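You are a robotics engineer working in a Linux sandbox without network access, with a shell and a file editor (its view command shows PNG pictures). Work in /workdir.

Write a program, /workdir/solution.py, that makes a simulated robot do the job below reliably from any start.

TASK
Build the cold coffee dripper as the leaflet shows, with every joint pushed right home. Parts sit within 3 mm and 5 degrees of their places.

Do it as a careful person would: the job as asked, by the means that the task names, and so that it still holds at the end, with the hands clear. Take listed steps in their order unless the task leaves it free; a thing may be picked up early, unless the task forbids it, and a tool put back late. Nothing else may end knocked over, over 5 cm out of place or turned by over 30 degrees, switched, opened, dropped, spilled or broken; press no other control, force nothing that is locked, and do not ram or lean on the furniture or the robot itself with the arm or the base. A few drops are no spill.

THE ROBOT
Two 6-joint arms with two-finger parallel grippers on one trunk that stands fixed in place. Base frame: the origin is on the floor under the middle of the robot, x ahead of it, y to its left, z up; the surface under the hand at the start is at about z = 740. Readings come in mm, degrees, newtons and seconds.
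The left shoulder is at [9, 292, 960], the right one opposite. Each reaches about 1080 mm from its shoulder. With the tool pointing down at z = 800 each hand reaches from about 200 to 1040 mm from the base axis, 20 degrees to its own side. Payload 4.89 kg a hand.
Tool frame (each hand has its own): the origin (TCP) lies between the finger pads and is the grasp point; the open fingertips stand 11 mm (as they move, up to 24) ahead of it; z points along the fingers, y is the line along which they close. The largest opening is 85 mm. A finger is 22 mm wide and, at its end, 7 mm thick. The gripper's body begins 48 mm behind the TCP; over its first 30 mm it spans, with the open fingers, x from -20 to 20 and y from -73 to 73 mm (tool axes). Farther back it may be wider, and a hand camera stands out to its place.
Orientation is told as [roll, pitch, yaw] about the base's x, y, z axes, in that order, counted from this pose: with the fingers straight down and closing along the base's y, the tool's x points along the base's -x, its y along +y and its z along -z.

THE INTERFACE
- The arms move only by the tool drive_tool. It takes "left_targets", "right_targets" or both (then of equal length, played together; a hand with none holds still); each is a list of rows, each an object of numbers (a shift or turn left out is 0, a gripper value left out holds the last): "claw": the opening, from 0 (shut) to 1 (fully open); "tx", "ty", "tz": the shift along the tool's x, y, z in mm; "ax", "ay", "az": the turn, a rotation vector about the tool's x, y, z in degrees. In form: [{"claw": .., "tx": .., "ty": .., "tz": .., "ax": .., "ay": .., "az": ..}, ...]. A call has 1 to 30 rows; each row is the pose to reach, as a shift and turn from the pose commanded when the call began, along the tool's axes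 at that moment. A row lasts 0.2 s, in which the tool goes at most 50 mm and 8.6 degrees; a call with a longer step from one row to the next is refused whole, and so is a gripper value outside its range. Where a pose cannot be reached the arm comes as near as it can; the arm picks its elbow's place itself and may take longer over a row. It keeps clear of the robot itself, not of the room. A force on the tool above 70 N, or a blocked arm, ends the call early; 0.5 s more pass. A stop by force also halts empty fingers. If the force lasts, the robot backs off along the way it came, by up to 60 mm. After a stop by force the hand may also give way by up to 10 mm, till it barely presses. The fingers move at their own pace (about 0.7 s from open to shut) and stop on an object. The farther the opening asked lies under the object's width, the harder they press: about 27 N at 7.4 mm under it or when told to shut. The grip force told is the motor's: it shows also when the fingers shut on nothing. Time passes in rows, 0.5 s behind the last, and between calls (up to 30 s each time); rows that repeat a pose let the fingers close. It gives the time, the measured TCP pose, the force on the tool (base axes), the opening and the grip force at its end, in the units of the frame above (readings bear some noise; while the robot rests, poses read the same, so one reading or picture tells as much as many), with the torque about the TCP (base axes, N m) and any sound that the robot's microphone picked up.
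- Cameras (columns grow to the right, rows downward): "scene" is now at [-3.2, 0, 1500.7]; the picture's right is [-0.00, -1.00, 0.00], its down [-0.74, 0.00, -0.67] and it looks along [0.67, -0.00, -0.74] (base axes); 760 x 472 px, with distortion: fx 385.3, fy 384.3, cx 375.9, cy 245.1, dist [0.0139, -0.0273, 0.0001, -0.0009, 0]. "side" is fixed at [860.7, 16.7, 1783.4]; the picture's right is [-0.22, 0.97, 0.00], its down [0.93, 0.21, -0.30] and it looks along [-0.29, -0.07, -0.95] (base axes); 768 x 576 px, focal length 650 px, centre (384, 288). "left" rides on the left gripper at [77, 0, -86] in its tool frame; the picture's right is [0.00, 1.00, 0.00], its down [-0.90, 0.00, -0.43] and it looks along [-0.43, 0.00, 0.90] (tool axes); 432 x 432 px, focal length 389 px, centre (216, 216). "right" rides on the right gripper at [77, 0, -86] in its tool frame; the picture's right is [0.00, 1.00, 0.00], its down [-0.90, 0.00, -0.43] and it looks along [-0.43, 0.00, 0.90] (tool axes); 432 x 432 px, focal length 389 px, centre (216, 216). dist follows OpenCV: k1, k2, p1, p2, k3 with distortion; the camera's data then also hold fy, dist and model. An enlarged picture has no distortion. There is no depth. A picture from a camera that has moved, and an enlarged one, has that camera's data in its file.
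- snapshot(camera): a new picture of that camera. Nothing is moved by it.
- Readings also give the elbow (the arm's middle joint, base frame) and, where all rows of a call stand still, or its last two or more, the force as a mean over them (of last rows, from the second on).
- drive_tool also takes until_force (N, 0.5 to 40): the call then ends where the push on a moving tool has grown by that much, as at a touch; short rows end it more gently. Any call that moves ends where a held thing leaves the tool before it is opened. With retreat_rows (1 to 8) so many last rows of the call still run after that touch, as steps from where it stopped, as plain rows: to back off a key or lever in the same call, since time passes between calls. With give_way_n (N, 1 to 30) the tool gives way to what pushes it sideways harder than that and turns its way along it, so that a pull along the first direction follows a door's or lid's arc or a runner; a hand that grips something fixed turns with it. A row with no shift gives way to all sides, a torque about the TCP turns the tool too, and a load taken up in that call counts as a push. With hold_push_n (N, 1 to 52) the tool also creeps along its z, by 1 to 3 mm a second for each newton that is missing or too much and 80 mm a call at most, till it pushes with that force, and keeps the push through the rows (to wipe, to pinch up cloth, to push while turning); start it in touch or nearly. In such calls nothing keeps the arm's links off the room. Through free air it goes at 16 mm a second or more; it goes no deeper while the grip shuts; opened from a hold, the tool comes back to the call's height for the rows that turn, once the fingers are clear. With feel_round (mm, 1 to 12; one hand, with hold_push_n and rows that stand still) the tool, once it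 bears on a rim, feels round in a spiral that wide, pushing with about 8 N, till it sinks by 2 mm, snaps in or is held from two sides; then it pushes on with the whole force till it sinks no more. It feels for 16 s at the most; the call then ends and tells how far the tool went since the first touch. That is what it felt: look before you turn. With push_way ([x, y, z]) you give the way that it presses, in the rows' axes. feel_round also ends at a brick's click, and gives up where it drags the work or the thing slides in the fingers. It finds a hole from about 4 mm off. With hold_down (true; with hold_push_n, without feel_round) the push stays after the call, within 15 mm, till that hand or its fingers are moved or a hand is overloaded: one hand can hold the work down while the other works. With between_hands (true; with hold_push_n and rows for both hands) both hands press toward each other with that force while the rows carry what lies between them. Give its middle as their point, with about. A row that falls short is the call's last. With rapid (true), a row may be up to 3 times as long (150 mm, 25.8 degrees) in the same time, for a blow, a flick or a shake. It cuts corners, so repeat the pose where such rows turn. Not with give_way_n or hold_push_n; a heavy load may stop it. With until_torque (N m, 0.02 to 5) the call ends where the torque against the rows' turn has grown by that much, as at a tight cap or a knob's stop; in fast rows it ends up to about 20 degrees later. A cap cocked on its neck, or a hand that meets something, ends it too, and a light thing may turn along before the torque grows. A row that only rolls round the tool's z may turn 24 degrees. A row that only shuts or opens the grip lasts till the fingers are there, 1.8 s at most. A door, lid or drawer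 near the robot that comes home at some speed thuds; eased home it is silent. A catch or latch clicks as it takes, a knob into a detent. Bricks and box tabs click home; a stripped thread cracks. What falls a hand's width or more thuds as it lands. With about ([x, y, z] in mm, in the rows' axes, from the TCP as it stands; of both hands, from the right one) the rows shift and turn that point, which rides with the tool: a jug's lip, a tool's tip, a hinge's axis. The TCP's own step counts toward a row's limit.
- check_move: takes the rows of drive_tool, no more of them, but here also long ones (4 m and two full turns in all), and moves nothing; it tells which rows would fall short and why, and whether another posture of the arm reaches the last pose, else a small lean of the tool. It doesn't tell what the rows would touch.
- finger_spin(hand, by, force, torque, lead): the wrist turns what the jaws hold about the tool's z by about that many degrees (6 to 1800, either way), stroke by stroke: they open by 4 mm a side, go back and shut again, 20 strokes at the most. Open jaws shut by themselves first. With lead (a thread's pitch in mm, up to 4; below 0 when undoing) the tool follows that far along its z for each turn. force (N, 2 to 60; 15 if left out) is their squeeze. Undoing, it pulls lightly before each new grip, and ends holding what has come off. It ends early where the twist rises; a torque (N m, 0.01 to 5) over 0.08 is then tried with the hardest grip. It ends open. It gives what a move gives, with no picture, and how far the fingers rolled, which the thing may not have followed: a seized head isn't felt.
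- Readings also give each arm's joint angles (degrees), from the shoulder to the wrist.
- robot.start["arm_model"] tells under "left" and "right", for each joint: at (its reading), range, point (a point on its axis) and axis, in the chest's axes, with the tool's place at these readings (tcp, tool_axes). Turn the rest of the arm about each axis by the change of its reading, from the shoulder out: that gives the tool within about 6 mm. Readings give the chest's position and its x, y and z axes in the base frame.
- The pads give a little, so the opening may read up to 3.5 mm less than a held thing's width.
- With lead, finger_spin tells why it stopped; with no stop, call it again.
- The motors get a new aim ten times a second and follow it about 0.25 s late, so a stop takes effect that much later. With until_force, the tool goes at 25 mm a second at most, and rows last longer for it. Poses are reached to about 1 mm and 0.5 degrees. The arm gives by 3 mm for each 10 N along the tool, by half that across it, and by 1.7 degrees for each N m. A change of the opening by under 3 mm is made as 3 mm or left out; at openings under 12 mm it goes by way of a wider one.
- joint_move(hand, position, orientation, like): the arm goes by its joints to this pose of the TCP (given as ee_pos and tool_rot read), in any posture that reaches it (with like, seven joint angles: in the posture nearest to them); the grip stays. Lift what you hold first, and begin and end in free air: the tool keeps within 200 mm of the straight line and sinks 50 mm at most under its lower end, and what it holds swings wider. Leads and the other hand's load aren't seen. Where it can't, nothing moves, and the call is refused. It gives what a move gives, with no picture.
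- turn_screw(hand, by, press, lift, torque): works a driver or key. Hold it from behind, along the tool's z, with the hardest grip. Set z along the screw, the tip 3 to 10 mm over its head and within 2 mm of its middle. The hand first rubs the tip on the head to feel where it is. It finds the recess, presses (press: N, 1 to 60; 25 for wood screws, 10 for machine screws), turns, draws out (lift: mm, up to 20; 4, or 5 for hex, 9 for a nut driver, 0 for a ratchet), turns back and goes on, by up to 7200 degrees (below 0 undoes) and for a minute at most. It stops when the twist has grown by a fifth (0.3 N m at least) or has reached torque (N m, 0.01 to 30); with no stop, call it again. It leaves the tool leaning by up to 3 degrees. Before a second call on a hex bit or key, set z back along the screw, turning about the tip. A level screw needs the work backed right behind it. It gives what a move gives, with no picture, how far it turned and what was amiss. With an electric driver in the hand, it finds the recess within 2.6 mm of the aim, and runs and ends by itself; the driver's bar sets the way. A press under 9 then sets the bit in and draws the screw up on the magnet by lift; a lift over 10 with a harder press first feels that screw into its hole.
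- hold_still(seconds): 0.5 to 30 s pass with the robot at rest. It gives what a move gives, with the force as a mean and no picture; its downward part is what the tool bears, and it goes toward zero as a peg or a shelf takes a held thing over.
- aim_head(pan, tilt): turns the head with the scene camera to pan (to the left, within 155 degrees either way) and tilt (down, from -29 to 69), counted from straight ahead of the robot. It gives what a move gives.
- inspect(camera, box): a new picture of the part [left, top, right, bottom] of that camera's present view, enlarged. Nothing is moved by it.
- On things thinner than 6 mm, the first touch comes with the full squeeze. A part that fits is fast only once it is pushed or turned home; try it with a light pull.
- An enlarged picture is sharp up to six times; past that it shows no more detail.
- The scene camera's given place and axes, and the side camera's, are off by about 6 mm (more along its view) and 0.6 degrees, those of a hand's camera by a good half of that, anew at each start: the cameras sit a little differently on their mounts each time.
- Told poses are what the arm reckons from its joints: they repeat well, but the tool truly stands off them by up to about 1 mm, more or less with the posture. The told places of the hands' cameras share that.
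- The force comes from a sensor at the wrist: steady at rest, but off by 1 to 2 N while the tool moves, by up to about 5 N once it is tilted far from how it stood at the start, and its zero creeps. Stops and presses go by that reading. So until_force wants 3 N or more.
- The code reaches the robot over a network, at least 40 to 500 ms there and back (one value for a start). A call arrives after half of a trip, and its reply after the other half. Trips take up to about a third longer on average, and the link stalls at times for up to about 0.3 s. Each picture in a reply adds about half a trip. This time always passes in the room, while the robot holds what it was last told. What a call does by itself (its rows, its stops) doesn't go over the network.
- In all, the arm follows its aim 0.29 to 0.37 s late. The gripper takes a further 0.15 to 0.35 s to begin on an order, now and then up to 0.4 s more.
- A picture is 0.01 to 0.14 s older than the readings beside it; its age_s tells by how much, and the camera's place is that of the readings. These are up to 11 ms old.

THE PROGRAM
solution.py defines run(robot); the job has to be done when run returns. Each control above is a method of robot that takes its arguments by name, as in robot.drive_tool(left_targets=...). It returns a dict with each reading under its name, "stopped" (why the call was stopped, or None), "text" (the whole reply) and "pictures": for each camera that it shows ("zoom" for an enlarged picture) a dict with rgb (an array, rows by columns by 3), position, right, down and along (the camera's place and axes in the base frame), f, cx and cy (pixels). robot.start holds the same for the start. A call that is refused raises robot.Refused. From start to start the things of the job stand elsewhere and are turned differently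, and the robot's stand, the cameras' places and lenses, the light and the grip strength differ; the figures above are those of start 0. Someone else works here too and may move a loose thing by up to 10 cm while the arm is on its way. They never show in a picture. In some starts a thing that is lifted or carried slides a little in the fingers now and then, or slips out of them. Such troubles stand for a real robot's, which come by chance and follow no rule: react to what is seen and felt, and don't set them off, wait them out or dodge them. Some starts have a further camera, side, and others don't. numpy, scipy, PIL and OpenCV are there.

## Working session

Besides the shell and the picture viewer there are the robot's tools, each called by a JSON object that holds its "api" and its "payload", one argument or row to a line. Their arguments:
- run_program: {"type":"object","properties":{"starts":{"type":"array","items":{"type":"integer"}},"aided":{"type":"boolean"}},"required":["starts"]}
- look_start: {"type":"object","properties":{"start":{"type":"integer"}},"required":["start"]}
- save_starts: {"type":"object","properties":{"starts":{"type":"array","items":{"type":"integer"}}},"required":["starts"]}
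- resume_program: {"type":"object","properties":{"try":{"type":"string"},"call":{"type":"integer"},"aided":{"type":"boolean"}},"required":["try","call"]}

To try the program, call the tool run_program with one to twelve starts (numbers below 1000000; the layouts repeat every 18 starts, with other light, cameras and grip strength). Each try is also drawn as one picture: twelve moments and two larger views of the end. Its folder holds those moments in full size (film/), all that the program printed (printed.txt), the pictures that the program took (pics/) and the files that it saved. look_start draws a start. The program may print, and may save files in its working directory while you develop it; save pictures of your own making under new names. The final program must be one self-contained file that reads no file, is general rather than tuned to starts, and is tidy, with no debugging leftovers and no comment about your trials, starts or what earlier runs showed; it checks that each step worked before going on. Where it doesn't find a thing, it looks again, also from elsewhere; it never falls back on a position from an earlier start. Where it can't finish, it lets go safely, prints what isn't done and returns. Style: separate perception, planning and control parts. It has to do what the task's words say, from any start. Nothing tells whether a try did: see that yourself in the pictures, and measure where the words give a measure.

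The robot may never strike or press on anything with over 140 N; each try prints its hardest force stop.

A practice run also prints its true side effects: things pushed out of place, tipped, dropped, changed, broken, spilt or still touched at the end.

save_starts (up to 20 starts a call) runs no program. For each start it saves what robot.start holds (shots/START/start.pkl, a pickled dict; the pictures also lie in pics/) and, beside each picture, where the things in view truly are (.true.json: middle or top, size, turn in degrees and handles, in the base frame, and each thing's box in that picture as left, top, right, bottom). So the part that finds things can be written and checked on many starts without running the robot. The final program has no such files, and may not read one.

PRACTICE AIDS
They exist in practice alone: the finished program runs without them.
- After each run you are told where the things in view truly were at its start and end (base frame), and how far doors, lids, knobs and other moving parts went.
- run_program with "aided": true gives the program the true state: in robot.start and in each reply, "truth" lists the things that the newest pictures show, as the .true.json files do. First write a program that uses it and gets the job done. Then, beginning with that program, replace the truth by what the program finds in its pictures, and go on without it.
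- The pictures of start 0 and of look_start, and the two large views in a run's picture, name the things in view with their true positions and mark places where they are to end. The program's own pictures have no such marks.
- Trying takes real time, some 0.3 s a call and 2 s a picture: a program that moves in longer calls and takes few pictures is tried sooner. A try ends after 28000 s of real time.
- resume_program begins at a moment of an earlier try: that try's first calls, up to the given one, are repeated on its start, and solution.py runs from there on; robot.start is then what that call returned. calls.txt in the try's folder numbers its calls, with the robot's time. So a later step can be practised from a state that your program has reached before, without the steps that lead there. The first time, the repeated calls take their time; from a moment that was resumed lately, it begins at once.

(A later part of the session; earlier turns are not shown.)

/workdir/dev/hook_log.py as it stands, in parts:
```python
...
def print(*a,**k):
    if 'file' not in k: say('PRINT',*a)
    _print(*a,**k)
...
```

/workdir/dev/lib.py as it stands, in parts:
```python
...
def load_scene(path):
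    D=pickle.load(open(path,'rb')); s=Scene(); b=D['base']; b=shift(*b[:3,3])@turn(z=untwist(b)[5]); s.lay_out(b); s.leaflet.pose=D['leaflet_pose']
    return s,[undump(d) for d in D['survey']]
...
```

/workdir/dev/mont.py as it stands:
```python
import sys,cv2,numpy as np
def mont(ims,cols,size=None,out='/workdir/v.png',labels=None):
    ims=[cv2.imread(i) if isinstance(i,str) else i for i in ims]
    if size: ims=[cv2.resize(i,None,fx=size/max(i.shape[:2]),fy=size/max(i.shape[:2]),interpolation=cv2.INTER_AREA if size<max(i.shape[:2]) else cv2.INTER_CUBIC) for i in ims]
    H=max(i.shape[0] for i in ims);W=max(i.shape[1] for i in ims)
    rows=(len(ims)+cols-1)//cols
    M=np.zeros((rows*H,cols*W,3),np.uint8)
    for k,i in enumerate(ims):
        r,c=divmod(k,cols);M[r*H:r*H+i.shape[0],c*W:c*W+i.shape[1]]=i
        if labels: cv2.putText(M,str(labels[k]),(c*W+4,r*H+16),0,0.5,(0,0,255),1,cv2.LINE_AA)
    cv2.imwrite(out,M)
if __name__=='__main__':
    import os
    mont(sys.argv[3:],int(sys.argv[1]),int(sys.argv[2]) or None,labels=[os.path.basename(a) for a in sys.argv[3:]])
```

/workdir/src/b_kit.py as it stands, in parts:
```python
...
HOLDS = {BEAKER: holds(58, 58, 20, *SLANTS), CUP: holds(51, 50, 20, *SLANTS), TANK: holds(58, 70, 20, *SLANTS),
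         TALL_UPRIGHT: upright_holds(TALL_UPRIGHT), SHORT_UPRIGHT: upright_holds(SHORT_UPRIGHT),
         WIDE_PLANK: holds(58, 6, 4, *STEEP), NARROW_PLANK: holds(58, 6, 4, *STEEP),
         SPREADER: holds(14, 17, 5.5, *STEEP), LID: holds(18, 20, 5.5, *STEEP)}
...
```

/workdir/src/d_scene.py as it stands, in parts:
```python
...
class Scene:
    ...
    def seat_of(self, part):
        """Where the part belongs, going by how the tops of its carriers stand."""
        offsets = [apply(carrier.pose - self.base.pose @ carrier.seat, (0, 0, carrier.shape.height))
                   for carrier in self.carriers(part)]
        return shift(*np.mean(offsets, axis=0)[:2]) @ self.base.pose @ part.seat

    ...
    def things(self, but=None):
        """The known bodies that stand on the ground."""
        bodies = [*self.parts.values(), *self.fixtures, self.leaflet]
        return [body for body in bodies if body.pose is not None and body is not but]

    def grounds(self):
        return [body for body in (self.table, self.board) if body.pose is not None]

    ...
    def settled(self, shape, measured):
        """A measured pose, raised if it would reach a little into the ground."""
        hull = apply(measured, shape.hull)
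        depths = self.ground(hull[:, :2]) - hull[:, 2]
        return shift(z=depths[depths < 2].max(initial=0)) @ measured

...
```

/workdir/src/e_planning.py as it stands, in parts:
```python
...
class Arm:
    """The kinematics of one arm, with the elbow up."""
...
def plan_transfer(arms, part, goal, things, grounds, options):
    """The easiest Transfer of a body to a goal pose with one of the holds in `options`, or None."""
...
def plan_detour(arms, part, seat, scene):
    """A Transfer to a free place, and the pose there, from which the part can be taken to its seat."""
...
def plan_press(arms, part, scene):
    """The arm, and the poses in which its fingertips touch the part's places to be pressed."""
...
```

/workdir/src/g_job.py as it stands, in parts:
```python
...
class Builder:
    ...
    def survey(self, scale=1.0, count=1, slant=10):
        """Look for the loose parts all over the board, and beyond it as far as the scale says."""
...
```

```bash
cd /workdir && cat > dev/t14.py <<'EOF'
exec(open('/workdir/dev/lib.py').read())
cv2.setNumThreads(1)
st=pickle.load(open('shots/0/start.pkl','rb')); arms=[Arm(h,st) for h in('left','right')]
def d(tr): return 'NONE' if tr is None else f"{'LR'[tr.arm.sign<0]}{tr.cost:.1f}/{tr.hold.lean}/{tr.opening-tr.hold.width:.0f}"
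for k in map(int,sys.argv[1:]):
    s,views=load_scene(glob.glob(f'runs/00[67]_start{k}/survey.pkl')[0])
    for n,P in pickle.load(open(f'/tmp/poses{k}.pkl','rb')).items(): s.parts[n].pose=P if n!='base' and P is None else (P if n=='base' else s.settled(s.parts[n].shape,P))
    o=[];t1=time.time()
    for p in s.loose:
        if p.pose is None: o.append(p.name+' MISSING')
        else:
            tr=plan_transfer(arms,p,s.seat_of(p),s.things(p),s.grounds(),HOLDS[p.shape]); o.append(d(tr))
            if tr is None:
                t=time.time(); tr,g=plan_detour(arms,p,s.seat_of(p),s); o.append(f'[{p.name} detour {d(tr)} {time.time()-t:.0f}s]')
        p.pose=s.seat_of(p); p.mounted=True; plan_press(arms,p,s)
    print(k,f'{time.time()-t1:.0f}s',' '.join(o),flush=True)
EOF
ls /tmp/poses*; (OMP_NUM_THREADS=1 python3 dev/t14.py 0 1 2 3 4 7 8 > /tmp/a.txt 2>&1 & OMP_NUM_THREADS=1 python3 dev/t14.py 9 10 11 12 13 16 > /tmp/b.txt 2>&1; wait); cat /tmp/a.txt /tmp/b.txt
```

```text
/tmp/poses0.pkl
/tmp/poses1.pkl
/tmp/poses10.pkl
/tmp/poses11.pkl
/tmp/poses12.pkl
/tmp/poses13.pkl
/tmp/poses16.pkl
/tmp/poses2.pkl
/tmp/poses3.pkl
/tmp/poses4.pkl
/tmp/poses7.pkl
/tmp/poses8.pkl
/tmp/poses9.pkl
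0 3s L2.7/0/27 L2.9/0/27 L2.8/0/27 L3.6/0/27 L3.1/0/27 R5.3/0/27 R2.8/0/27 R2.8/0/27 R3.6/0/27 R3.3/0/27 R3.2/0/27
1 3s L2.4/0/27 L2.5/0/27 L2.5/0/27 L4.6/0/12 L7.3/-30/27 R4.8/0/27 R2.7/0/27 R2.6/0/27 R3.5/0/27 R3.2/0/27 R3.7/0/27
2 3s R3.3/0/27 L2.6/0/27 L2.5/0/27 L3.4/0/27 L2.5/0/27 R5.0/0/27 R2.5/0/27 R2.5/0/27 R3.3/0/27 R2.7/0/27 L4.1/0/27
3 3s L2.9/0/27 L2.9/0/27 L2.9/0/27 L3.4/0/27 L2.5/0/27 R5.3/0/27 R2.8/0/27 R2.8/0/27 R3.8/0/27 R3.3/0/27 R3.5/0/27
4 15s L2.6/0/27 L2.5/0/27 L2.5/0/27 L4.6/12/27 NONE [filter cup detour L7.8/-90/27 12s] R4.3/0/27 R2.6/0/27 R2.6/0/27 R4.1/0/27 R7.8/45/27 R3.5/0/27
7 3s L2.8/0/27 L2.7/0/27 L2.7/0/27 R3.5/0/27 L6.8/-30/27 R5.0/0/27 R2.7/0/27 R2.6/0/27 R3.6/0/27 R3.1/0/27 R3.2/0/27
8 3s L2.7/0/27 L2.7/0/27 L2.7/0/27 L3.3/0/27 L5.2/15/27 R4.4/0/27 R2.8/0/27 R2.7/0/27 R3.6/0/27 R3.2/0/27 L3.4/0/27
9 3s L2.5/0/27 L2.8/0/27 L2.7/0/27 L3.4/0/27 L3.0/0/27 R5.3/0/27 R2.9/0/27 R2.9/0/27 R2.9/0/27 R7.6/-30/27 R4.6/0/27
10 3s L2.7/0/27 L3.0/0/27 L2.9/0/27 L3.6/0/27 L7.4/-30/27 R4.6/0/27 R3.1/0/27 R3.0/0/27 R4.6/0/27 R3.3/0/27 L3.8/0/27
11 3s L2.8/0/27 L2.8/0/27 L2.7/0/27 R3.6/0/27 L2.3/0/27 R4.7/0/27 R2.7/0/27 R2.7/0/27 R3.7/0/27 R2.3/0/27 R3.1/0/27
12 3s L2.9/0/27 L2.8/0/27 L2.7/0/27 L3.4/0/27 L5.6/-15/27 R4.7/0/27 R2.7/0/27 R2.7/0/27 R3.4/0/27 R3.2/0/27 R3.2/0/27
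13 14s NONE [beaker detour R12.8/135/27 12s] L2.6/0/27 L2.6/0/27 L3.3/0/27 L3.0/0/27 R5.1/0/27 R2.8/0/27 R2.7/0/27 L3.6/0/27 R8.1/-45/27 R3.2/0/27
16 3s L3.0/0/27 L2.6/0/27 L2.5/0/27 L3.3/0/27 L2.6/0/27 R5.3/12/27 R2.6/0/27 R2.5/0/27 R3.2/0/27 R3.1/0/27 R3.6/12/27
```

{"api": "run_program", "payload": {
  "starts": [0,3,4],
  "aided": true
}}

```text
start 0: the program ran to its end; ended at 929 s after 451 calls; force stops 0; side effects: none; picture: runs/009_start0/film.png
truly, at the start (base frame, mm): dripper base middle [645.0, -47.0, 761.0], turned -89.0 degrees; coffee beaker middle [528.0, 95.0, 786.0], turned 42.0 degrees; tall upright middle [610.0, 203.0, 807.0], turned -89.0 degrees; tall upright middle [609.0, 273.0, 807.0], turned -89.0 degrees; wide plank middle [773.0, 33.0, 756.0], turned 88.0 degrees; short upright middle [619.0, -297.0, 801.0], turned -89.0 degrees; short upright middle [620.0, -367.0, 801.0], turned -89.0 degrees; narrow plank middle [801.0, -168.0, 756.0], turned 54.0 degrees; filter cup middle [735.0, 330.0, 782.0], turned 111.0 degrees; drip spreader middle [692.0, -327.0, 762.0], turned -111.0 degrees; drip tank middle [804.0, -290.0, 792.0], turned 56.0 degrees; drip tank lid middle [523.0, -167.0, 763.0], turned -178.0 degrees; coffee dripper parts board middle [675.0, -46.0, 756.0], turned -89.0 degrees
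truly, at the end (base frame, mm): dripper base middle [645.0, -46.0, 761.0], turned -89.0 degrees; coffee beaker middle [646.0, -46.0, 802.0], turned 29.0 degrees; tall upright middle [647.0, -108.0, 816.0], turned -89.0 degrees; tall upright middle [644.0, 16.0, 816.0], turned -89.0 degrees; wide plank middle [646.0, -46.0, 866.0], turned 91.0 degrees; short upright middle [645.0, -4.0, 910.0], turned -88.0 degrees; short upright middle [647.0, -88.0, 910.0], turned -89.0 degrees; narrow plank middle [646.0, -46.0, 954.0], turned 91.0 degrees; filter cup middle [646.0, -46.0, 883.0], turned 74.0 degrees; drip spreader middle [646.0, -46.0, 921.0], turned -82.0 degrees; drip tank middle [646.0, -46.0, 983.0], turned 83.0 degrees; drip tank lid middle [646.0, -46.0, 1032.0], turned -169.0 degrees
The dripper is built.

start 3: the program ran to its end; ended at 961 s after 460 calls; force stops 0; side effects: none; picture: runs/009_start3/film.png
truly, at the start (base frame, mm): dripper base middle [649.0, -4.0, 761.0], turned -94.0 degrees; coffee beaker middle [626.0, 193.0, 786.0], turned -16.0 degrees; tall upright middle [635.0, 248.0, 807.0], turned -94.0 degrees; tall upright middle [639.0, 318.0, 807.0], turned -94.0 degrees; wide plank middle [783.0, 142.0, 756.0], turned -74.0 degrees; short upright middle [604.0, -251.0, 801.0], turned -94.0 degrees; short upright middle [600.0, -321.0, 801.0], turned -94.0 degrees; narrow plank middle [786.0, -72.0, 756.0], turned 146.0 degrees; filter cup middle [546.0, 279.0, 782.0], turned 29.0 degrees; drip spreader middle [815.0, -235.0, 762.0], turned 127.0 degrees; drip tank middle [811.0, -320.0, 792.0], turned 2.0 degrees; drip tank lid middle [503.0, -124.0, 761.0], turned -144.0 degrees; coffee dripper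 parts board middle [679.0, -6.0, 756.0], turned -94.0 degrees
truly, at the end (base frame, mm): dripper base middle [650.0, -4.0, 761.0], turned -94.0 degrees; coffee beaker middle [651.0, -4.0, 802.0], turned -39.0 degrees; tall upright middle [647.0, -65.0, 816.0], turned -93.0 degrees; tall upright middle [654.0, 58.0, 816.0], turned -93.0 degrees; wide plank middle [651.0, -3.0, 866.0], turned -94.0 degrees; short upright middle [653.0, 39.0, 910.0], turned -93.0 degrees; short upright middle [648.0, -45.0, 910.0], turned -93.0 degrees; narrow plank middle [651.0, -3.0, 954.0], turned 87.0 degrees; filter cup middle [651.0, -3.0, 883.0], turned 5.0 degrees; drip spreader middle [651.0, -3.0, 921.0], turned 153.0 degrees; drip tank middle [651.0, -3.0, 983.0], turned 23.0 degrees; drip tank lid middle [651.0, -3.0, 1032.0], turned -147.0 degrees
The dripper is built.

start 4: the program ran to its end; ended at 850 s after 404 calls; force stops 0; side effects: none; picture: runs/009_start4/film.png
truly, at the start (base frame, mm): dripper base middle [541.0, 49.0, 761.0], turned -88.0 degrees; coffee beaker middle [432.0, 44.0, 786.0], turned 4.0 degrees; tall upright middle [502.0, 298.0, 807.0], turned -88.0 degrees; tall upright middle [499.0, 368.0, 807.0], turned -88.0 degrees; wide plank middle [475.0, 230.0, 756.0], turned 168.0 degrees; short upright middle [519.0, -202.0, 801.0], turned -88.0 degrees; short upright middle [522.0, -272.0, 801.0], turned -88.0 degrees; narrow plank middle [690.0, -38.0, 756.0], turned 167.0 degrees; filter cup middle [741.0, 311.0, 769.0], turned 87.0 degrees; drip spreader middle [446.0, -251.0, 762.0], turned -46.0 degrees; drip tank middle [557.0, -152.0, 778.0], turned 73.0 degrees; drip tank lid middle [674.0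, -294.0, 763.0], turned -1.0 degrees; coffee dripper parts board middle [571.0, 50.0, 756.0], turned -88.0 degrees; coffee dripper leaflet middle [909.0, 35.0, 873.0], turned -91.0 degrees
truly, at the end (base frame, mm): dripper base middle [543.0, 48.0, 761.0], turned -88.0 degrees; coffee beaker middle [543.0, 48.0, 802.0], turned 13.0 degrees; tall upright middle [545.0, -14.0, 816.0], turned -88.0 degrees; tall upright middle [541.0, 110.0, 816.0], turned -88.0 degrees; wide plank middle [543.0, 48.0, 866.0], turned 92.0 degrees; short upright middle [520.0, -202.0, 801.0], turned -88.0 degrees; short upright middle [523.0, -272.0, 801.0], turned -88.0 degrees; narrow plank middle [691.0, -38.0, 756.0], turned 167.0 degrees; filter cup middle [742.0, 311.0, 769.0], turned 87.0 degrees; drip spreader middle [447.0, -252.0, 762.0], turned -46.0 degrees; drip tank middle [558.0, -152.0, 778.0], turned 73.0 degrees; drip tank lid middle [675.0, -295.0, 763.0], turned -1.0 degrees
wide plank: it is not right home yet
wide plank: it is not right home yet
wide plank: it is not right home yet
wide plank: it is not right home yet
wide plank: it is not right home yet
wide plank: it is not right home yet
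wide plank: it is not right home yet
wide plank: it is not right home yet
wide plank: it is not right home yet
wide plank: it is not right home yet
Not finished: the wide plank could not be put in its place. Not mounted: filter cup, spreader, left short upright, right short upright, narrow plank, tank, lid.
```

```bash
cd /workdir; grep -v -e ' find ' -e ' hover ' -e recheck -e calibrate runs/009_start0/log.txt | cut -c1-170 | head -150
```

```text
 102.0 c59 survey 
 135.9 c64 measure beaker 0.85 at [527.5  94.9 785.8] tilt 0.1 err [-0.5 -0.1 -0.2] true tilt 0 moved [-0.6 -0.4  0.8]
 135.9 c64 plan beaker L cost 2.8 lean 0 tooltilt 0 open 85
 146.9 c69 gripped beaker 57.7 26.8 [-0.4 -0.1  0.4]
 151.6 c72 slide slid 0.77 fast 0.79 [-0.6 -0.1  0.6  0.   0.2  0. ]
 151.6 c72 held beaker w 57.7 sup 0.79 slid [-0.1 -0.1  0.1  0.   0.1 -0. ]
 151.6 c72 align 0.95 [-0.7 -0.6  0. ] yaw 0.1
 155.9 c74 touch beaker off [ 0.3 -0.3  4.2] [-0.   0.1  0. ] F [ 0.5 -0.4  0.2] w 57.7 | stopped in row 9 (left hand): the force on the tool changed by as much as was as
 158.3 c75 push beaker off [ 0.4 -0.3  3. ] [0.2 0.2 0. ] F [-1.   1.9 13.6] w 57.7 | 
 160.3 c76 opened at [644.4 -47.2 826.3] w 72.0 F [-0.1 -0.5  0.2] from 
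 170.2 c82 align 0.84 [ 0.3  0.1 -0.5] yaw 0.0
 170.2 c82 tower beaker 0.76 off [ 0.5 -0.8  3.  -0.2 -0.5] at [644.7 -47.7 804. ] tilt 0.6 err [-0.3 -0.7 -1. ] true tilt 0
 184.7 c86 felt beaker off [-0.8  0.8  0.6] [-0.  -0.1 -0.1] F [ 0.2 -0.1  1. ] w 48.4 | stopped in row 11 (right hand): the force on the tool changed by as much as was a
 187.6 c87 pressed beaker off [-0.7  1.8 -2.2] [-0.1 -0.5 -0.2] F [-7.7 -2.8 48.1] w 46.8 | 
 196.2 c93 align 0.85 [0.5 0.4 0.5] yaw -0.1
 196.2 c93 tower beaker 0.69 off [ 0.2 -0.1 -0.3  0.2  0.4] at [645.4 -46.8 801.2] tilt 0.4 err [ 0.4  0.2 -0.8] true tilt 0
 210.1 c98 measure right tall upright 0.87 at [609.8 202.5 807.5] tilt 0.1 err [-0.2 -0.5  0.5] true tilt 0 moved [ 0.  -0.5  0. ]
 210.1 c98 plan right tall upright L cost 2.9 lean 0 tooltilt 0 open 83
 220.6 c104 gripped right tall upright 56.0 26.1 [ 0.2 -0.6  0.7]
 225.9 c107 slide slid 0.89 fast 0.89 [-0.3 -0.1  0.2  0.   0.  -0. ]
 225.9 c107 held right tall upright w 56.0 sup 0.89 slid [-0.1 -0.1  0.   0.  -0.  -0. ]
 225.9 c107 align 0.89 [-1.  -0.2 -0.1] yaw -0.0
 230.7 c109 touch right tall upright off [-0.1  0.   6.1] [ 0.1 -0.   0. ] F [ 0.2 -0.7 -0.6] w 56.0 | stopped in row 12 (left hand): the force on the tool changed by as 
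 233.0 c110 push right tall upright off [ 0.6 -0.3  1. ] [ 0. -0.  0.] F [-2.6  2.1 15.6] w 56.0 | 
 234.8 c111 opened at [ 645.7 -109.   855.1] w 70.0 F [-0.2 -0.5  0.7] from 
 244.7 c117 align 0.89 [ 0.5 -0.  -0.5] yaw 0.1
 244.7 c117 tower right tall upright 0.92 off [ 0.3 -0.3  1.2 -0.  -0.1  0.1] at [ 646.  -109.1  816.2] tilt 0.1 err [ 0.  -0.1  0.2] true tilt 0
 261.9 c122 felt right tall upright off [ 0.8  0.  -0.5] [ 0.1  0.2 -0. ] F [-0.5 -0.1  1.2] w 0.0 | stopped in row 12 (right hand): the force on the tool changed by as m
 264.2 c123 pressed right tall upright off [ 0.6  0.6 -0.8] [ 0.6 -0.  -0. ] F [-10.6  -1.9  46.7] w 0.0 | 
 273.1 c129 align 0.77 [0.6 0.4 0.1] yaw -0.1
 273.1 c129 tower right tall upright 0.89 off [-0.3 -0.2  1.3 -0.   0.1 -0.6] at [ 646.1 -108.6  816.4] tilt 0.1 err [0.1 0.4 0.4] true tilt 0
 290.6 c135 measure left tall upright 0.90 at [608.6 272.5 807.3] tilt 0.1 err [-0.4 -0.5  0.3] true tilt 0 moved [ 0.  -0.4 -0.3]
 290.6 c135 plan left tall upright L cost 2.8 lean 0 tooltilt 0 open 83
 301.0 c141 gripped left tall upright 56.0 26.8 [-0.2 -1.1  0.3]
 306.1 c144 slide slid 0.83 fast 0.83 [ 0.  -0.1 -0.5 -0.1  0.  -0.1]
 306.1 c144 held left tall upright w 56.0 sup 0.83 slid [-0.3 -0.1 -0.1 -0.   0.1 -0. ]
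 306.1 c144 align 0.94 [-0.6 -0.6 -0. ] yaw 0.1
 310.3 c146 touch left tall upright off [ 0.4  0.3 11.1] [-0.1  0.2  0. ] F [ 0.2 -0.5  1.1] w 56.0 | stopped in row 9 (left hand): the force on the tool changed by as mu
 312.6 c147 push left tall upright off [0.4 0.3 1.4] [-0.1  0.   0. ] F [-2.7  0.8 11.1] w 56.0 | 
 314.4 c148 opened at [643.6  14.6 855.4] w 70.0 F [ 0.1 -0.6  0. ] from 
 324.1 c154 align 0.87 [ 0.2  0.2 -0.1] yaw -0.0
 324.1 c154 tower left tall upright 0.92 off [ 0.1  0.1  0.9 -0.   0.1  0.6] at [643.7  15.2 815.9] tilt 0.1 err [-0.3  0.2 -0.1] true tilt 0
 333.7 c157 felt left tall upright off [-0.  -0.1 -0.1] [ 0.1 -0.  -0.2] F [ 0.  -0.8  1.2] w 0.0 | stopped in row 12 (left hand): the force on the tool changed by as muc
 336.0 c158 pressed left tall upright off [-0.5 -2.  -0.5] [-0.5 -0.2 -0.2] F [-10.6   1.3  48.8] w 0.0 | 
 345.2 c164 align 0.90 [-0.4  0.   0.1] yaw -0.0
 345.2 c164 tower left tall upright 0.94 off [-0.1  0.1  1.3 -0.2  0.3  0.3] at [643.2  15.4 816.4] tilt 0.3 err [-0.8 -0.6  0.4] true tilt 0
 353.2 c168 measure wide plank 0.99 at [772.8  32.4 755.8] tilt 0.1 err [-0.2 -0.6 -0.2] true tilt 0 moved [-0.7 -0.5 -0.3]
 353.2 c168 plan wide plank L cost 3.6 lean 0 tooltilt 0 open 85
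 365.3 c173 gripped wide plank 58.0 26.6 [-0.4 -0.7  1.6]
 370.0 c176 slide slid 0.94 fast 0.94 [-0.4 -0.1 -0.3 -0.  -0.1  0. ]
 370.0 c176 held wide plank w 58.0 sup 0.94 slid [-0.4 -0.1 -0.2  0.  -0.1  0. ]
 370.0 c176 align 0.90 [ 0.4 -0.   0. ] yaw 0.1
 375.6 c178 touch wide plank off [ 0.5 -0.5 -0.1] [0.2 0.1 0.1] F [-0.5 -0.3  1. ] w 58.0 | stopped in row 14 (left hand): the force on the tool changed by as much as was
 378.0 c179 push wide plank off [ 0.6 -0.7 -0.1] [0.1 0.1 0.1] F [-3.4  1.3 15. ] w 58.0 | 
 379.8 c180 opened at [645.3 -47.5 880.2] w 72.0 F [-0.4 -0.6  0.6] from 
 389.7 c186 align 0.78 [ 0.4 -0.4 -0.4] yaw 0.1
 389.7 c186 tower wide plank 0.99 off [-0.1 -0.6  1.1 -0.1  0.4 -0.3] at [645.  -47.7 865.8] tilt 0.4 err [-0.  -0.7 -0.2] true tilt 0
 406.6 c191 felt wide plank off [-0.7  1.  -0. ] [ 0.1 -0.1 -0.1] F [-0.6  0.1  0.7] w 0.0 | stopped in row 11 (right hand): the force on the tool changed by as much as w
 408.9 c192 pressed wide plank off [-0.3  1.  -0.4] [ 0.6 -0.2 -0.2] F [-7.8 -1.5 48.2] w 0.0 | 
 415.6 c195 felt wide plank off [ 1.1  0.  -0. ] [-0.1 -0.2  0.3] F [-0.3  0.2  1.1] w 0.0 | stopped in row 12 (right hand): the force on the tool changed by as much as w
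 417.9 c196 pressed wide plank off [ 1.1  0.9 -0.4] [ 0.5 -0.2  0.4] F [-6.5 -2.7 47.2] w 0.0 | 
 424.5 c199 felt wide plank off [-0.3  0.3 -0.2] [-0.2  0.1 -0.1] F [-0.4 -0.1  1.1] w 0.0 | stopped in row 11 (right hand): the force on the tool changed by as much as w
 426.8 c200 pressed wide plank off [ 0.   0.6 -0.5] [ 0.4 -0.1 -0.2] F [-8.7 -2.4 48.2] w 0.0 | 
 435.8 c206 align 0.71 [0.5 0.8 1.4] yaw -0.2
 435.8 c206 tower wide plank 0.87 off [ 0.2 -0.5  0.2 -0.1 -0.2 -0.2] at [646.  -46.8 866.2] tilt 0.2 err [-0.   0.2  0.2] true tilt 0
 453.4 c212 measure filter cup 0.94 at [734.9 329.7 782.7] tilt 0.1 err [-0.1 -0.3  0.7] true tilt 0 moved [ 0.3 -0.6 -1.4]
 453.4 c212 plan filter cup L cost 3.1 lean 0 tooltilt 0 open 78
 465.5 c218 gripped filter cup 50.7 26.1 [ 0.  -0.8  0.8]
 471.4 c221 slide slid 0.91 fast 0.91 [-0.6 -0.1 -0.   0.2  0.  -0. ]
 471.4 c221 held filter cup w 50.7 sup 0.91 slid [-0.5 -0.1 -0.1  0.1 -0.  -0. ]
 471.4 c221 align 0.96 [-0.8 -0.7 -0. ] yaw 0.1
 476.0 c223 touch filter cup off [0.6 0.3 7.7] [ 0.1 -0.1  0.1] F [-0.1 -0.6  0. ] w 50.7 | stopped in row 10 (left hand): the force on the tool changed by as much as was
 478.3 c224 push filter cup off [ 0.6 -0.1  3.1] [ 0.1 -0.2  0.2] F [-2.2  1.5 13.7] w 50.7 | 
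 480.3 c225 opened at [646.  -47.5 906.5] w 65.2 F [ 0.  -0.2  0.3] from 
 489.6 c231 align 0.97 [ 0.3 -0.1 -0.9] yaw 0.1
 489.6 c231 tower filter cup 0.95 off [ 0.3 -0.   4.5 -0.2 -0.3] at [645.5 -47.4 888.2] tilt 0.4 err [-0.5 -0.4  0.2] true tilt 0
 504.4 c235 felt filter cup off [-0.2  0.9  0.2] [-0.1 -0.2  0.1] F [-0.4 -0.3  1.4] w 41.7 | stopped in row 12 (right hand): the force on the tool changed by as much as 
 506.7 c236 pressed filter cup off [ 0.9  1.1 -5. ] [-0.3 -0.5  0.2] F [-6.  -1.8 46.2] w 40.0 | 
 516.5 c242 align 0.93 [0.9 0.5 0.4] yaw -0.2
 516.5 c242 tower filter cup 0.91 off [-0.2  0.3 -0.4  0.2  0.3] at [646.2 -46.9 883.6] tilt 0.4 err [0.2 0.1 0.6] true tilt 0
 525.6 c246 measure spreader 0.90 at [ 692.2 -326.8  762.3] tilt 0.4 err [0.2 0.2 0.3] true tilt 0 moved [ 0.5 -0.3  0.1]
 525.6 c246 plan spreader R cost 5.2 lean 0 tooltilt 0 open 41
 539.1 c252 gripped spreader 14.0 26.9 [-0.6  0.1  0.5]
 544.7 c255 slide slid 0.80 fast 0.79 [-0.9 -0.2  0.4  0.   0.3 -0. ]
 544.7 c255 held spreader w 14.0 sup 0.79 slid [-0.5 -0.1 -0.   0.  -0.1  0. ]
 544.7 c255 align 0.77 [-0.   0.3  0. ] yaw -0.0
 549.1 c257 touch spreader off [ 0.1 -0.   5.1] [-0.1  0.1  0.1] F [ 0.2 -0.1  0.3] w 14.0 | stopped in row 10 (right hand): the force on the tool changed by as much as w
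 551.5 c258 push spreader off [0.3 0.5 2.5] [ 0.  -0.2  0.1] F [-0.6 -1.1 14.5] w 14.0 | 
 553.2 c259 opened at [646.2 -46.4 947.8] w 27.7 F [-0.3  0.   1. ] from 
 562.8 c265 align 0.86 [0.  0.1 0. ] yaw -0.0
 562.8 c265 tower spreader 0.96 off [ 0.3  0.2  2.2 -0.   0.1] at [646.7 -46.4 923.7] tilt 0.1 err [ 0.7 -0.4 -0.3] true tilt 0
 571.8 c268 felt spreader off [-0.2  0.3 -0.2] [-0.2  0.4  0.1] F [0.  0.4 1.1] w 0.0 | stopped in row 11 (right hand): the force on the tool changed by as much as was as
 574.1 c269 pressed spreader off [ 0.3  0.9 -3.5] [ 0.  -0.5  0.1] F [-5.8 -1.5 47.6] w 0.0 | 
 583.2 c275 align 0.85 [-0.2 -0.   0.6] yaw 0.0
 583.2 c275 tower spreader 0.97 off [ 0.1  0.2 -0.6  0.2  0.2] at [646.3 -46.5 921.5] tilt 0.3 err [ 0.3 -0.5  0.5] true tilt 0
 590.3 c279 measure left short upright 0.93 at [ 619.8 -297.6  801.2] tilt 0.0 err [-0.2 -0.6  0.2] true tilt 0 moved [ 0.9 -1.1 -0. ]
 590.3 c279 plan left short upright R cost 2.8 lean 0 tooltilt 0 open 71
 601.0 c285 gripped left short upright 44.0 26.7 [-0.1  0.   0.8]
 606.9 c288 slide slid 0.85 fast 0.38 [-1.  -0.1 14.2 -0.   0.3 -0. ]
 606.9 c288 held left short upright w 44.0 sup 0.85 slid [-1.  -0.1 14.2 -0.   0.3 -0. ]
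 609.1 c290 slide slid 0.86 fast 0.84 [ 0.8 -0.1 -0.9 -0.  -0.4 -0. ]
 609.1 c290 held left short upright w 44.0 sup 0.84 slid [-0.  -0.   0.  -0.  -0.1 -0. ]
 609.1 c290 align 0.89 [-0.3  0.1 -0. ] yaw 0.0
 613.6 c292 touch left short upright off [ 0.  -0.5  8.8] [-0.1 -0.1  0.2] F [-0.4 -0.2  0.7] w 44.0 | stopped in row 10 (right hand): the force on the tool changed by as
 616.0 c293 push left short upright off [ 0.5  0.1 -0.6] [-0.1 -0.1  0.2] F [-2.  -1.2 10.7] w 44.0 | 
 617.7 c294 opened at [645.5  -3.1 958.9] w 58.0 F [-0.4 -0.5  0.9] from 
 626.9 c300 align 0.92 [ 0.1  0.2 -0.6] yaw 0.0
 626.9 c300 tower left short upright 0.91 off [ 0.2  0.2  1.3 -0.7 -0.1 -0.1] at [645.   -3.4 910.8] tilt 0.7 err [0.  0.6 0.8] true tilt 1
 636.9 c303 felt left short upright off [ 0.5 -0.4 -0.7] [-0.  -0.2 -0.2] F [-0.1 -0.7  1.4] w 0.0 | stopped in row 12 (right hand): the force on the tool changed by as m
 639.2 c304 pressed left short upright off [ 0.9  0.  -1.6] [ 0.9 -0.5 -0.2] F [-4.2 -2.6 48.1] w 0.0 | 
 648.5 c310 align 0.92 [-0.1  0.6  0.3] yaw -0.1
 648.5 c310 tower left short upright 0.85 off [ 0.2  0.9  0.5  0.4  0.1 -1.2] at [645.2  -3.  910.3] tilt 0.4 err [ 0.2 -0.   0.3] true tilt 0
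 658.3 c315 measure right short upright 0.92 at [ 620.9 -367.   801.6] tilt 0.1 err [-0.1 -0.   0.6] true tilt 0 moved [-0.2  0.1  0.8]
 658.3 c315 plan right short upright R cost 2.8 lean 0 tooltilt 0 open 71
 671.3 c321 gripped right short upright 44.0 26.6 [-0.1 -0.5  0.3]
 677.3 c324 slide slid 0.79 fast 0.79 [-0.5 -0.1  0.4 -0.   0.4 -0. ]
 677.3 c324 held right short upright w 44.0 sup 0.79 slid [-0.1 -0.1 -0.  -0.   0.1 -0. ]
 677.3 c324 align 0.93 [ 0.  -0.1 -0. ] yaw 0.0
 681.7 c326 touch right short upright off [-0.2  0.2  7.4] [ 0.1 -0.   0.1] F [-0.2 -0.1 -0.5] w 44.0 | stopped in row 10 (right hand): the force on the tool changed by a
 684.1 c327 push right short upright off [0.4 0.2 0.8] [-0.   0.1  0.1] F [-2.5 -1.3 13.3] w 44.0 | 
 685.8 c328 opened at [646.9 -87.9 945.7] w 58.0 F [-0.4 -0.2  0.7] from 
 695.0 c334 align 0.91 [-0.  -0.4 -0.6] yaw 0.0
 695.0 c334 tower right short upright 0.81 off [ 0.1  0.7  0.9  0.1  0.  -0.5] at [646.7 -87.5 910.1] tilt 0.1 err [-0.3  0.5  0.1] true tilt 0
 703.6 c337 felt right short upright off [ 0.3  0.6 -0.2] [0.1 0.  0.1] F [-0.5  0.   1.3] w 0.0 | stopped in row 12 (right hand): the force on the tool changed by as muc
 706.0 c338 pressed right short upright off [ 0.7  0.7 -0.7] [ 1.  -0.2  0.1] F [-4.7 -1.  48.6] w 0.0 | 
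 715.3 c344 align 0.93 [ 0.3 -0.7  0.4] yaw 0.0
 715.3 c344 tower right short upright 0.81 off [ 0.1  0.7  0.6  0.2 -0.  -0.5] at [647.  -88.2 910.1] tilt 0.2 err [-0.  -0.2  0.1] true tilt 0
 723.1 c348 measure narrow plank 0.98 at [ 801.6 -167.8  756.3] tilt 0.1 err [0.6 0.2 0.3] true tilt 0 moved [ 0.7 -0.4 -0.2]
 723.1 c348 plan narrow plank R cost 3.6 lean 0 tooltilt 0 open 85
 732.6 c353 gripped narrow plank 58.0 26.2 [-0.4 -0.1  0.4]
 738.3 c356 slide slid 0.94 fast 0.94 [-0.7 -0.2  0.2  0.1 -0.  -0. ]
 738.3 c356 held narrow plank w 58.0 sup 0.94 slid [-0.6 -0.2  0.   0.  -0.  -0. ]
 738.3 c356 align 0.71 [-0.3  0.3  0. ] yaw -0.0
 742.7 c358 touch narrow plank off [0.6 0.4 8.4] [0.3 0.3 0.2] F [ 0.   0.4 -1.3] w 58.0 | stopped in row 10 (right hand): the force on the tool changed by as much as was
 745.0 c359 push narrow plank off [ 0.4  0.6 -0.4] [0.3 0.2 0.2] F [-1.2 -0.6 16.1] w 58.0 | 
 746.8 c360 opened at [645.9 -45.5 968.8] w 72.0 F [0.1 0.1 0.6] from 
 755.8 c366 align 0.71 [0.3 0.4 0.5] yaw -0.0
 755.8 c366 tower narrow plank 0.95 off [ 0.2  0.3  0.  -0.  -0.2 -0.1] at [646.4 -45.4 954.1] tilt 0.2 err [0.4 0.6 0.1] true tilt 0
 764.5 c369 felt narrow plank off [-0.   0.  -0.3] [-0.  -0.1 -0.4] F [ 0.  -0.3  0.7] w 0.0 | stopped in row 12 (right hand): the force on the tool changed by as much as
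 766.8 c370 pressed narrow plank off [ 0.7  0.7 -0.9] [ 0.8 -0.4 -0.4] F [-3.4 -3.  48.2] w 0.0 | 
 773.2 c373 felt narrow plank off [ 0.8  0.  -0.5] [-0.2  0.2  0.2] F [-1.1  0.2  1.6] w 0.0 | stopped in row 12 (right hand): the force on the tool changed by as much as
 775.6 c374 pressed narrow plank off [ 1.   0.9 -1.1] [0.7 0.1 0.3] F [-3.7 -0.6 48.3] w 0.0 | 
 782.0 c377 felt narrow plank off [ 0.3  0.2 -0.3] [-0.1  0.1  0. ] F [-0.3 -0.5  1.4] w 0.0 | stopped in row 12 (right hand): the force on the tool changed by as much as
 784.3 c378 pressed narrow plank off [ 1.2  0.6 -1.2] [ 0.6 -0.2 -0.1] F [-4.  -3.4 48.5] w 0.0 | 
 793.4 c384 align 0.74 [-0.4 -0.5 -0.4] yaw 0.1
 793.4 c384 tower narrow plank 0.96 off [ 0.1 -0.2  0.3 -0.1 -0.1 -0.1] at [646.  -46.4 954. ] tilt 0.1 err [ 0.  -0.4 -0. ] true tilt 0
 800.8 c388 measure tank 0.82 at [ 804.9 -289.6  792.1] tilt 0.1 err [-0.1  0.4  0.1] true tilt 0 moved [-0.4 -0.  -0.2]
 800.8 c388 plan tank R cost 3.4 lean 0 tooltilt 0 open 85
 815.6 c394 gripped tank 57.1 27.1 [-0.1 -0.4  0.9]
 821.4 c397 slide slid 0.76 fast 0.75 [-0.4 -0.1 -0.1  0.   0.2 -0. ]
```

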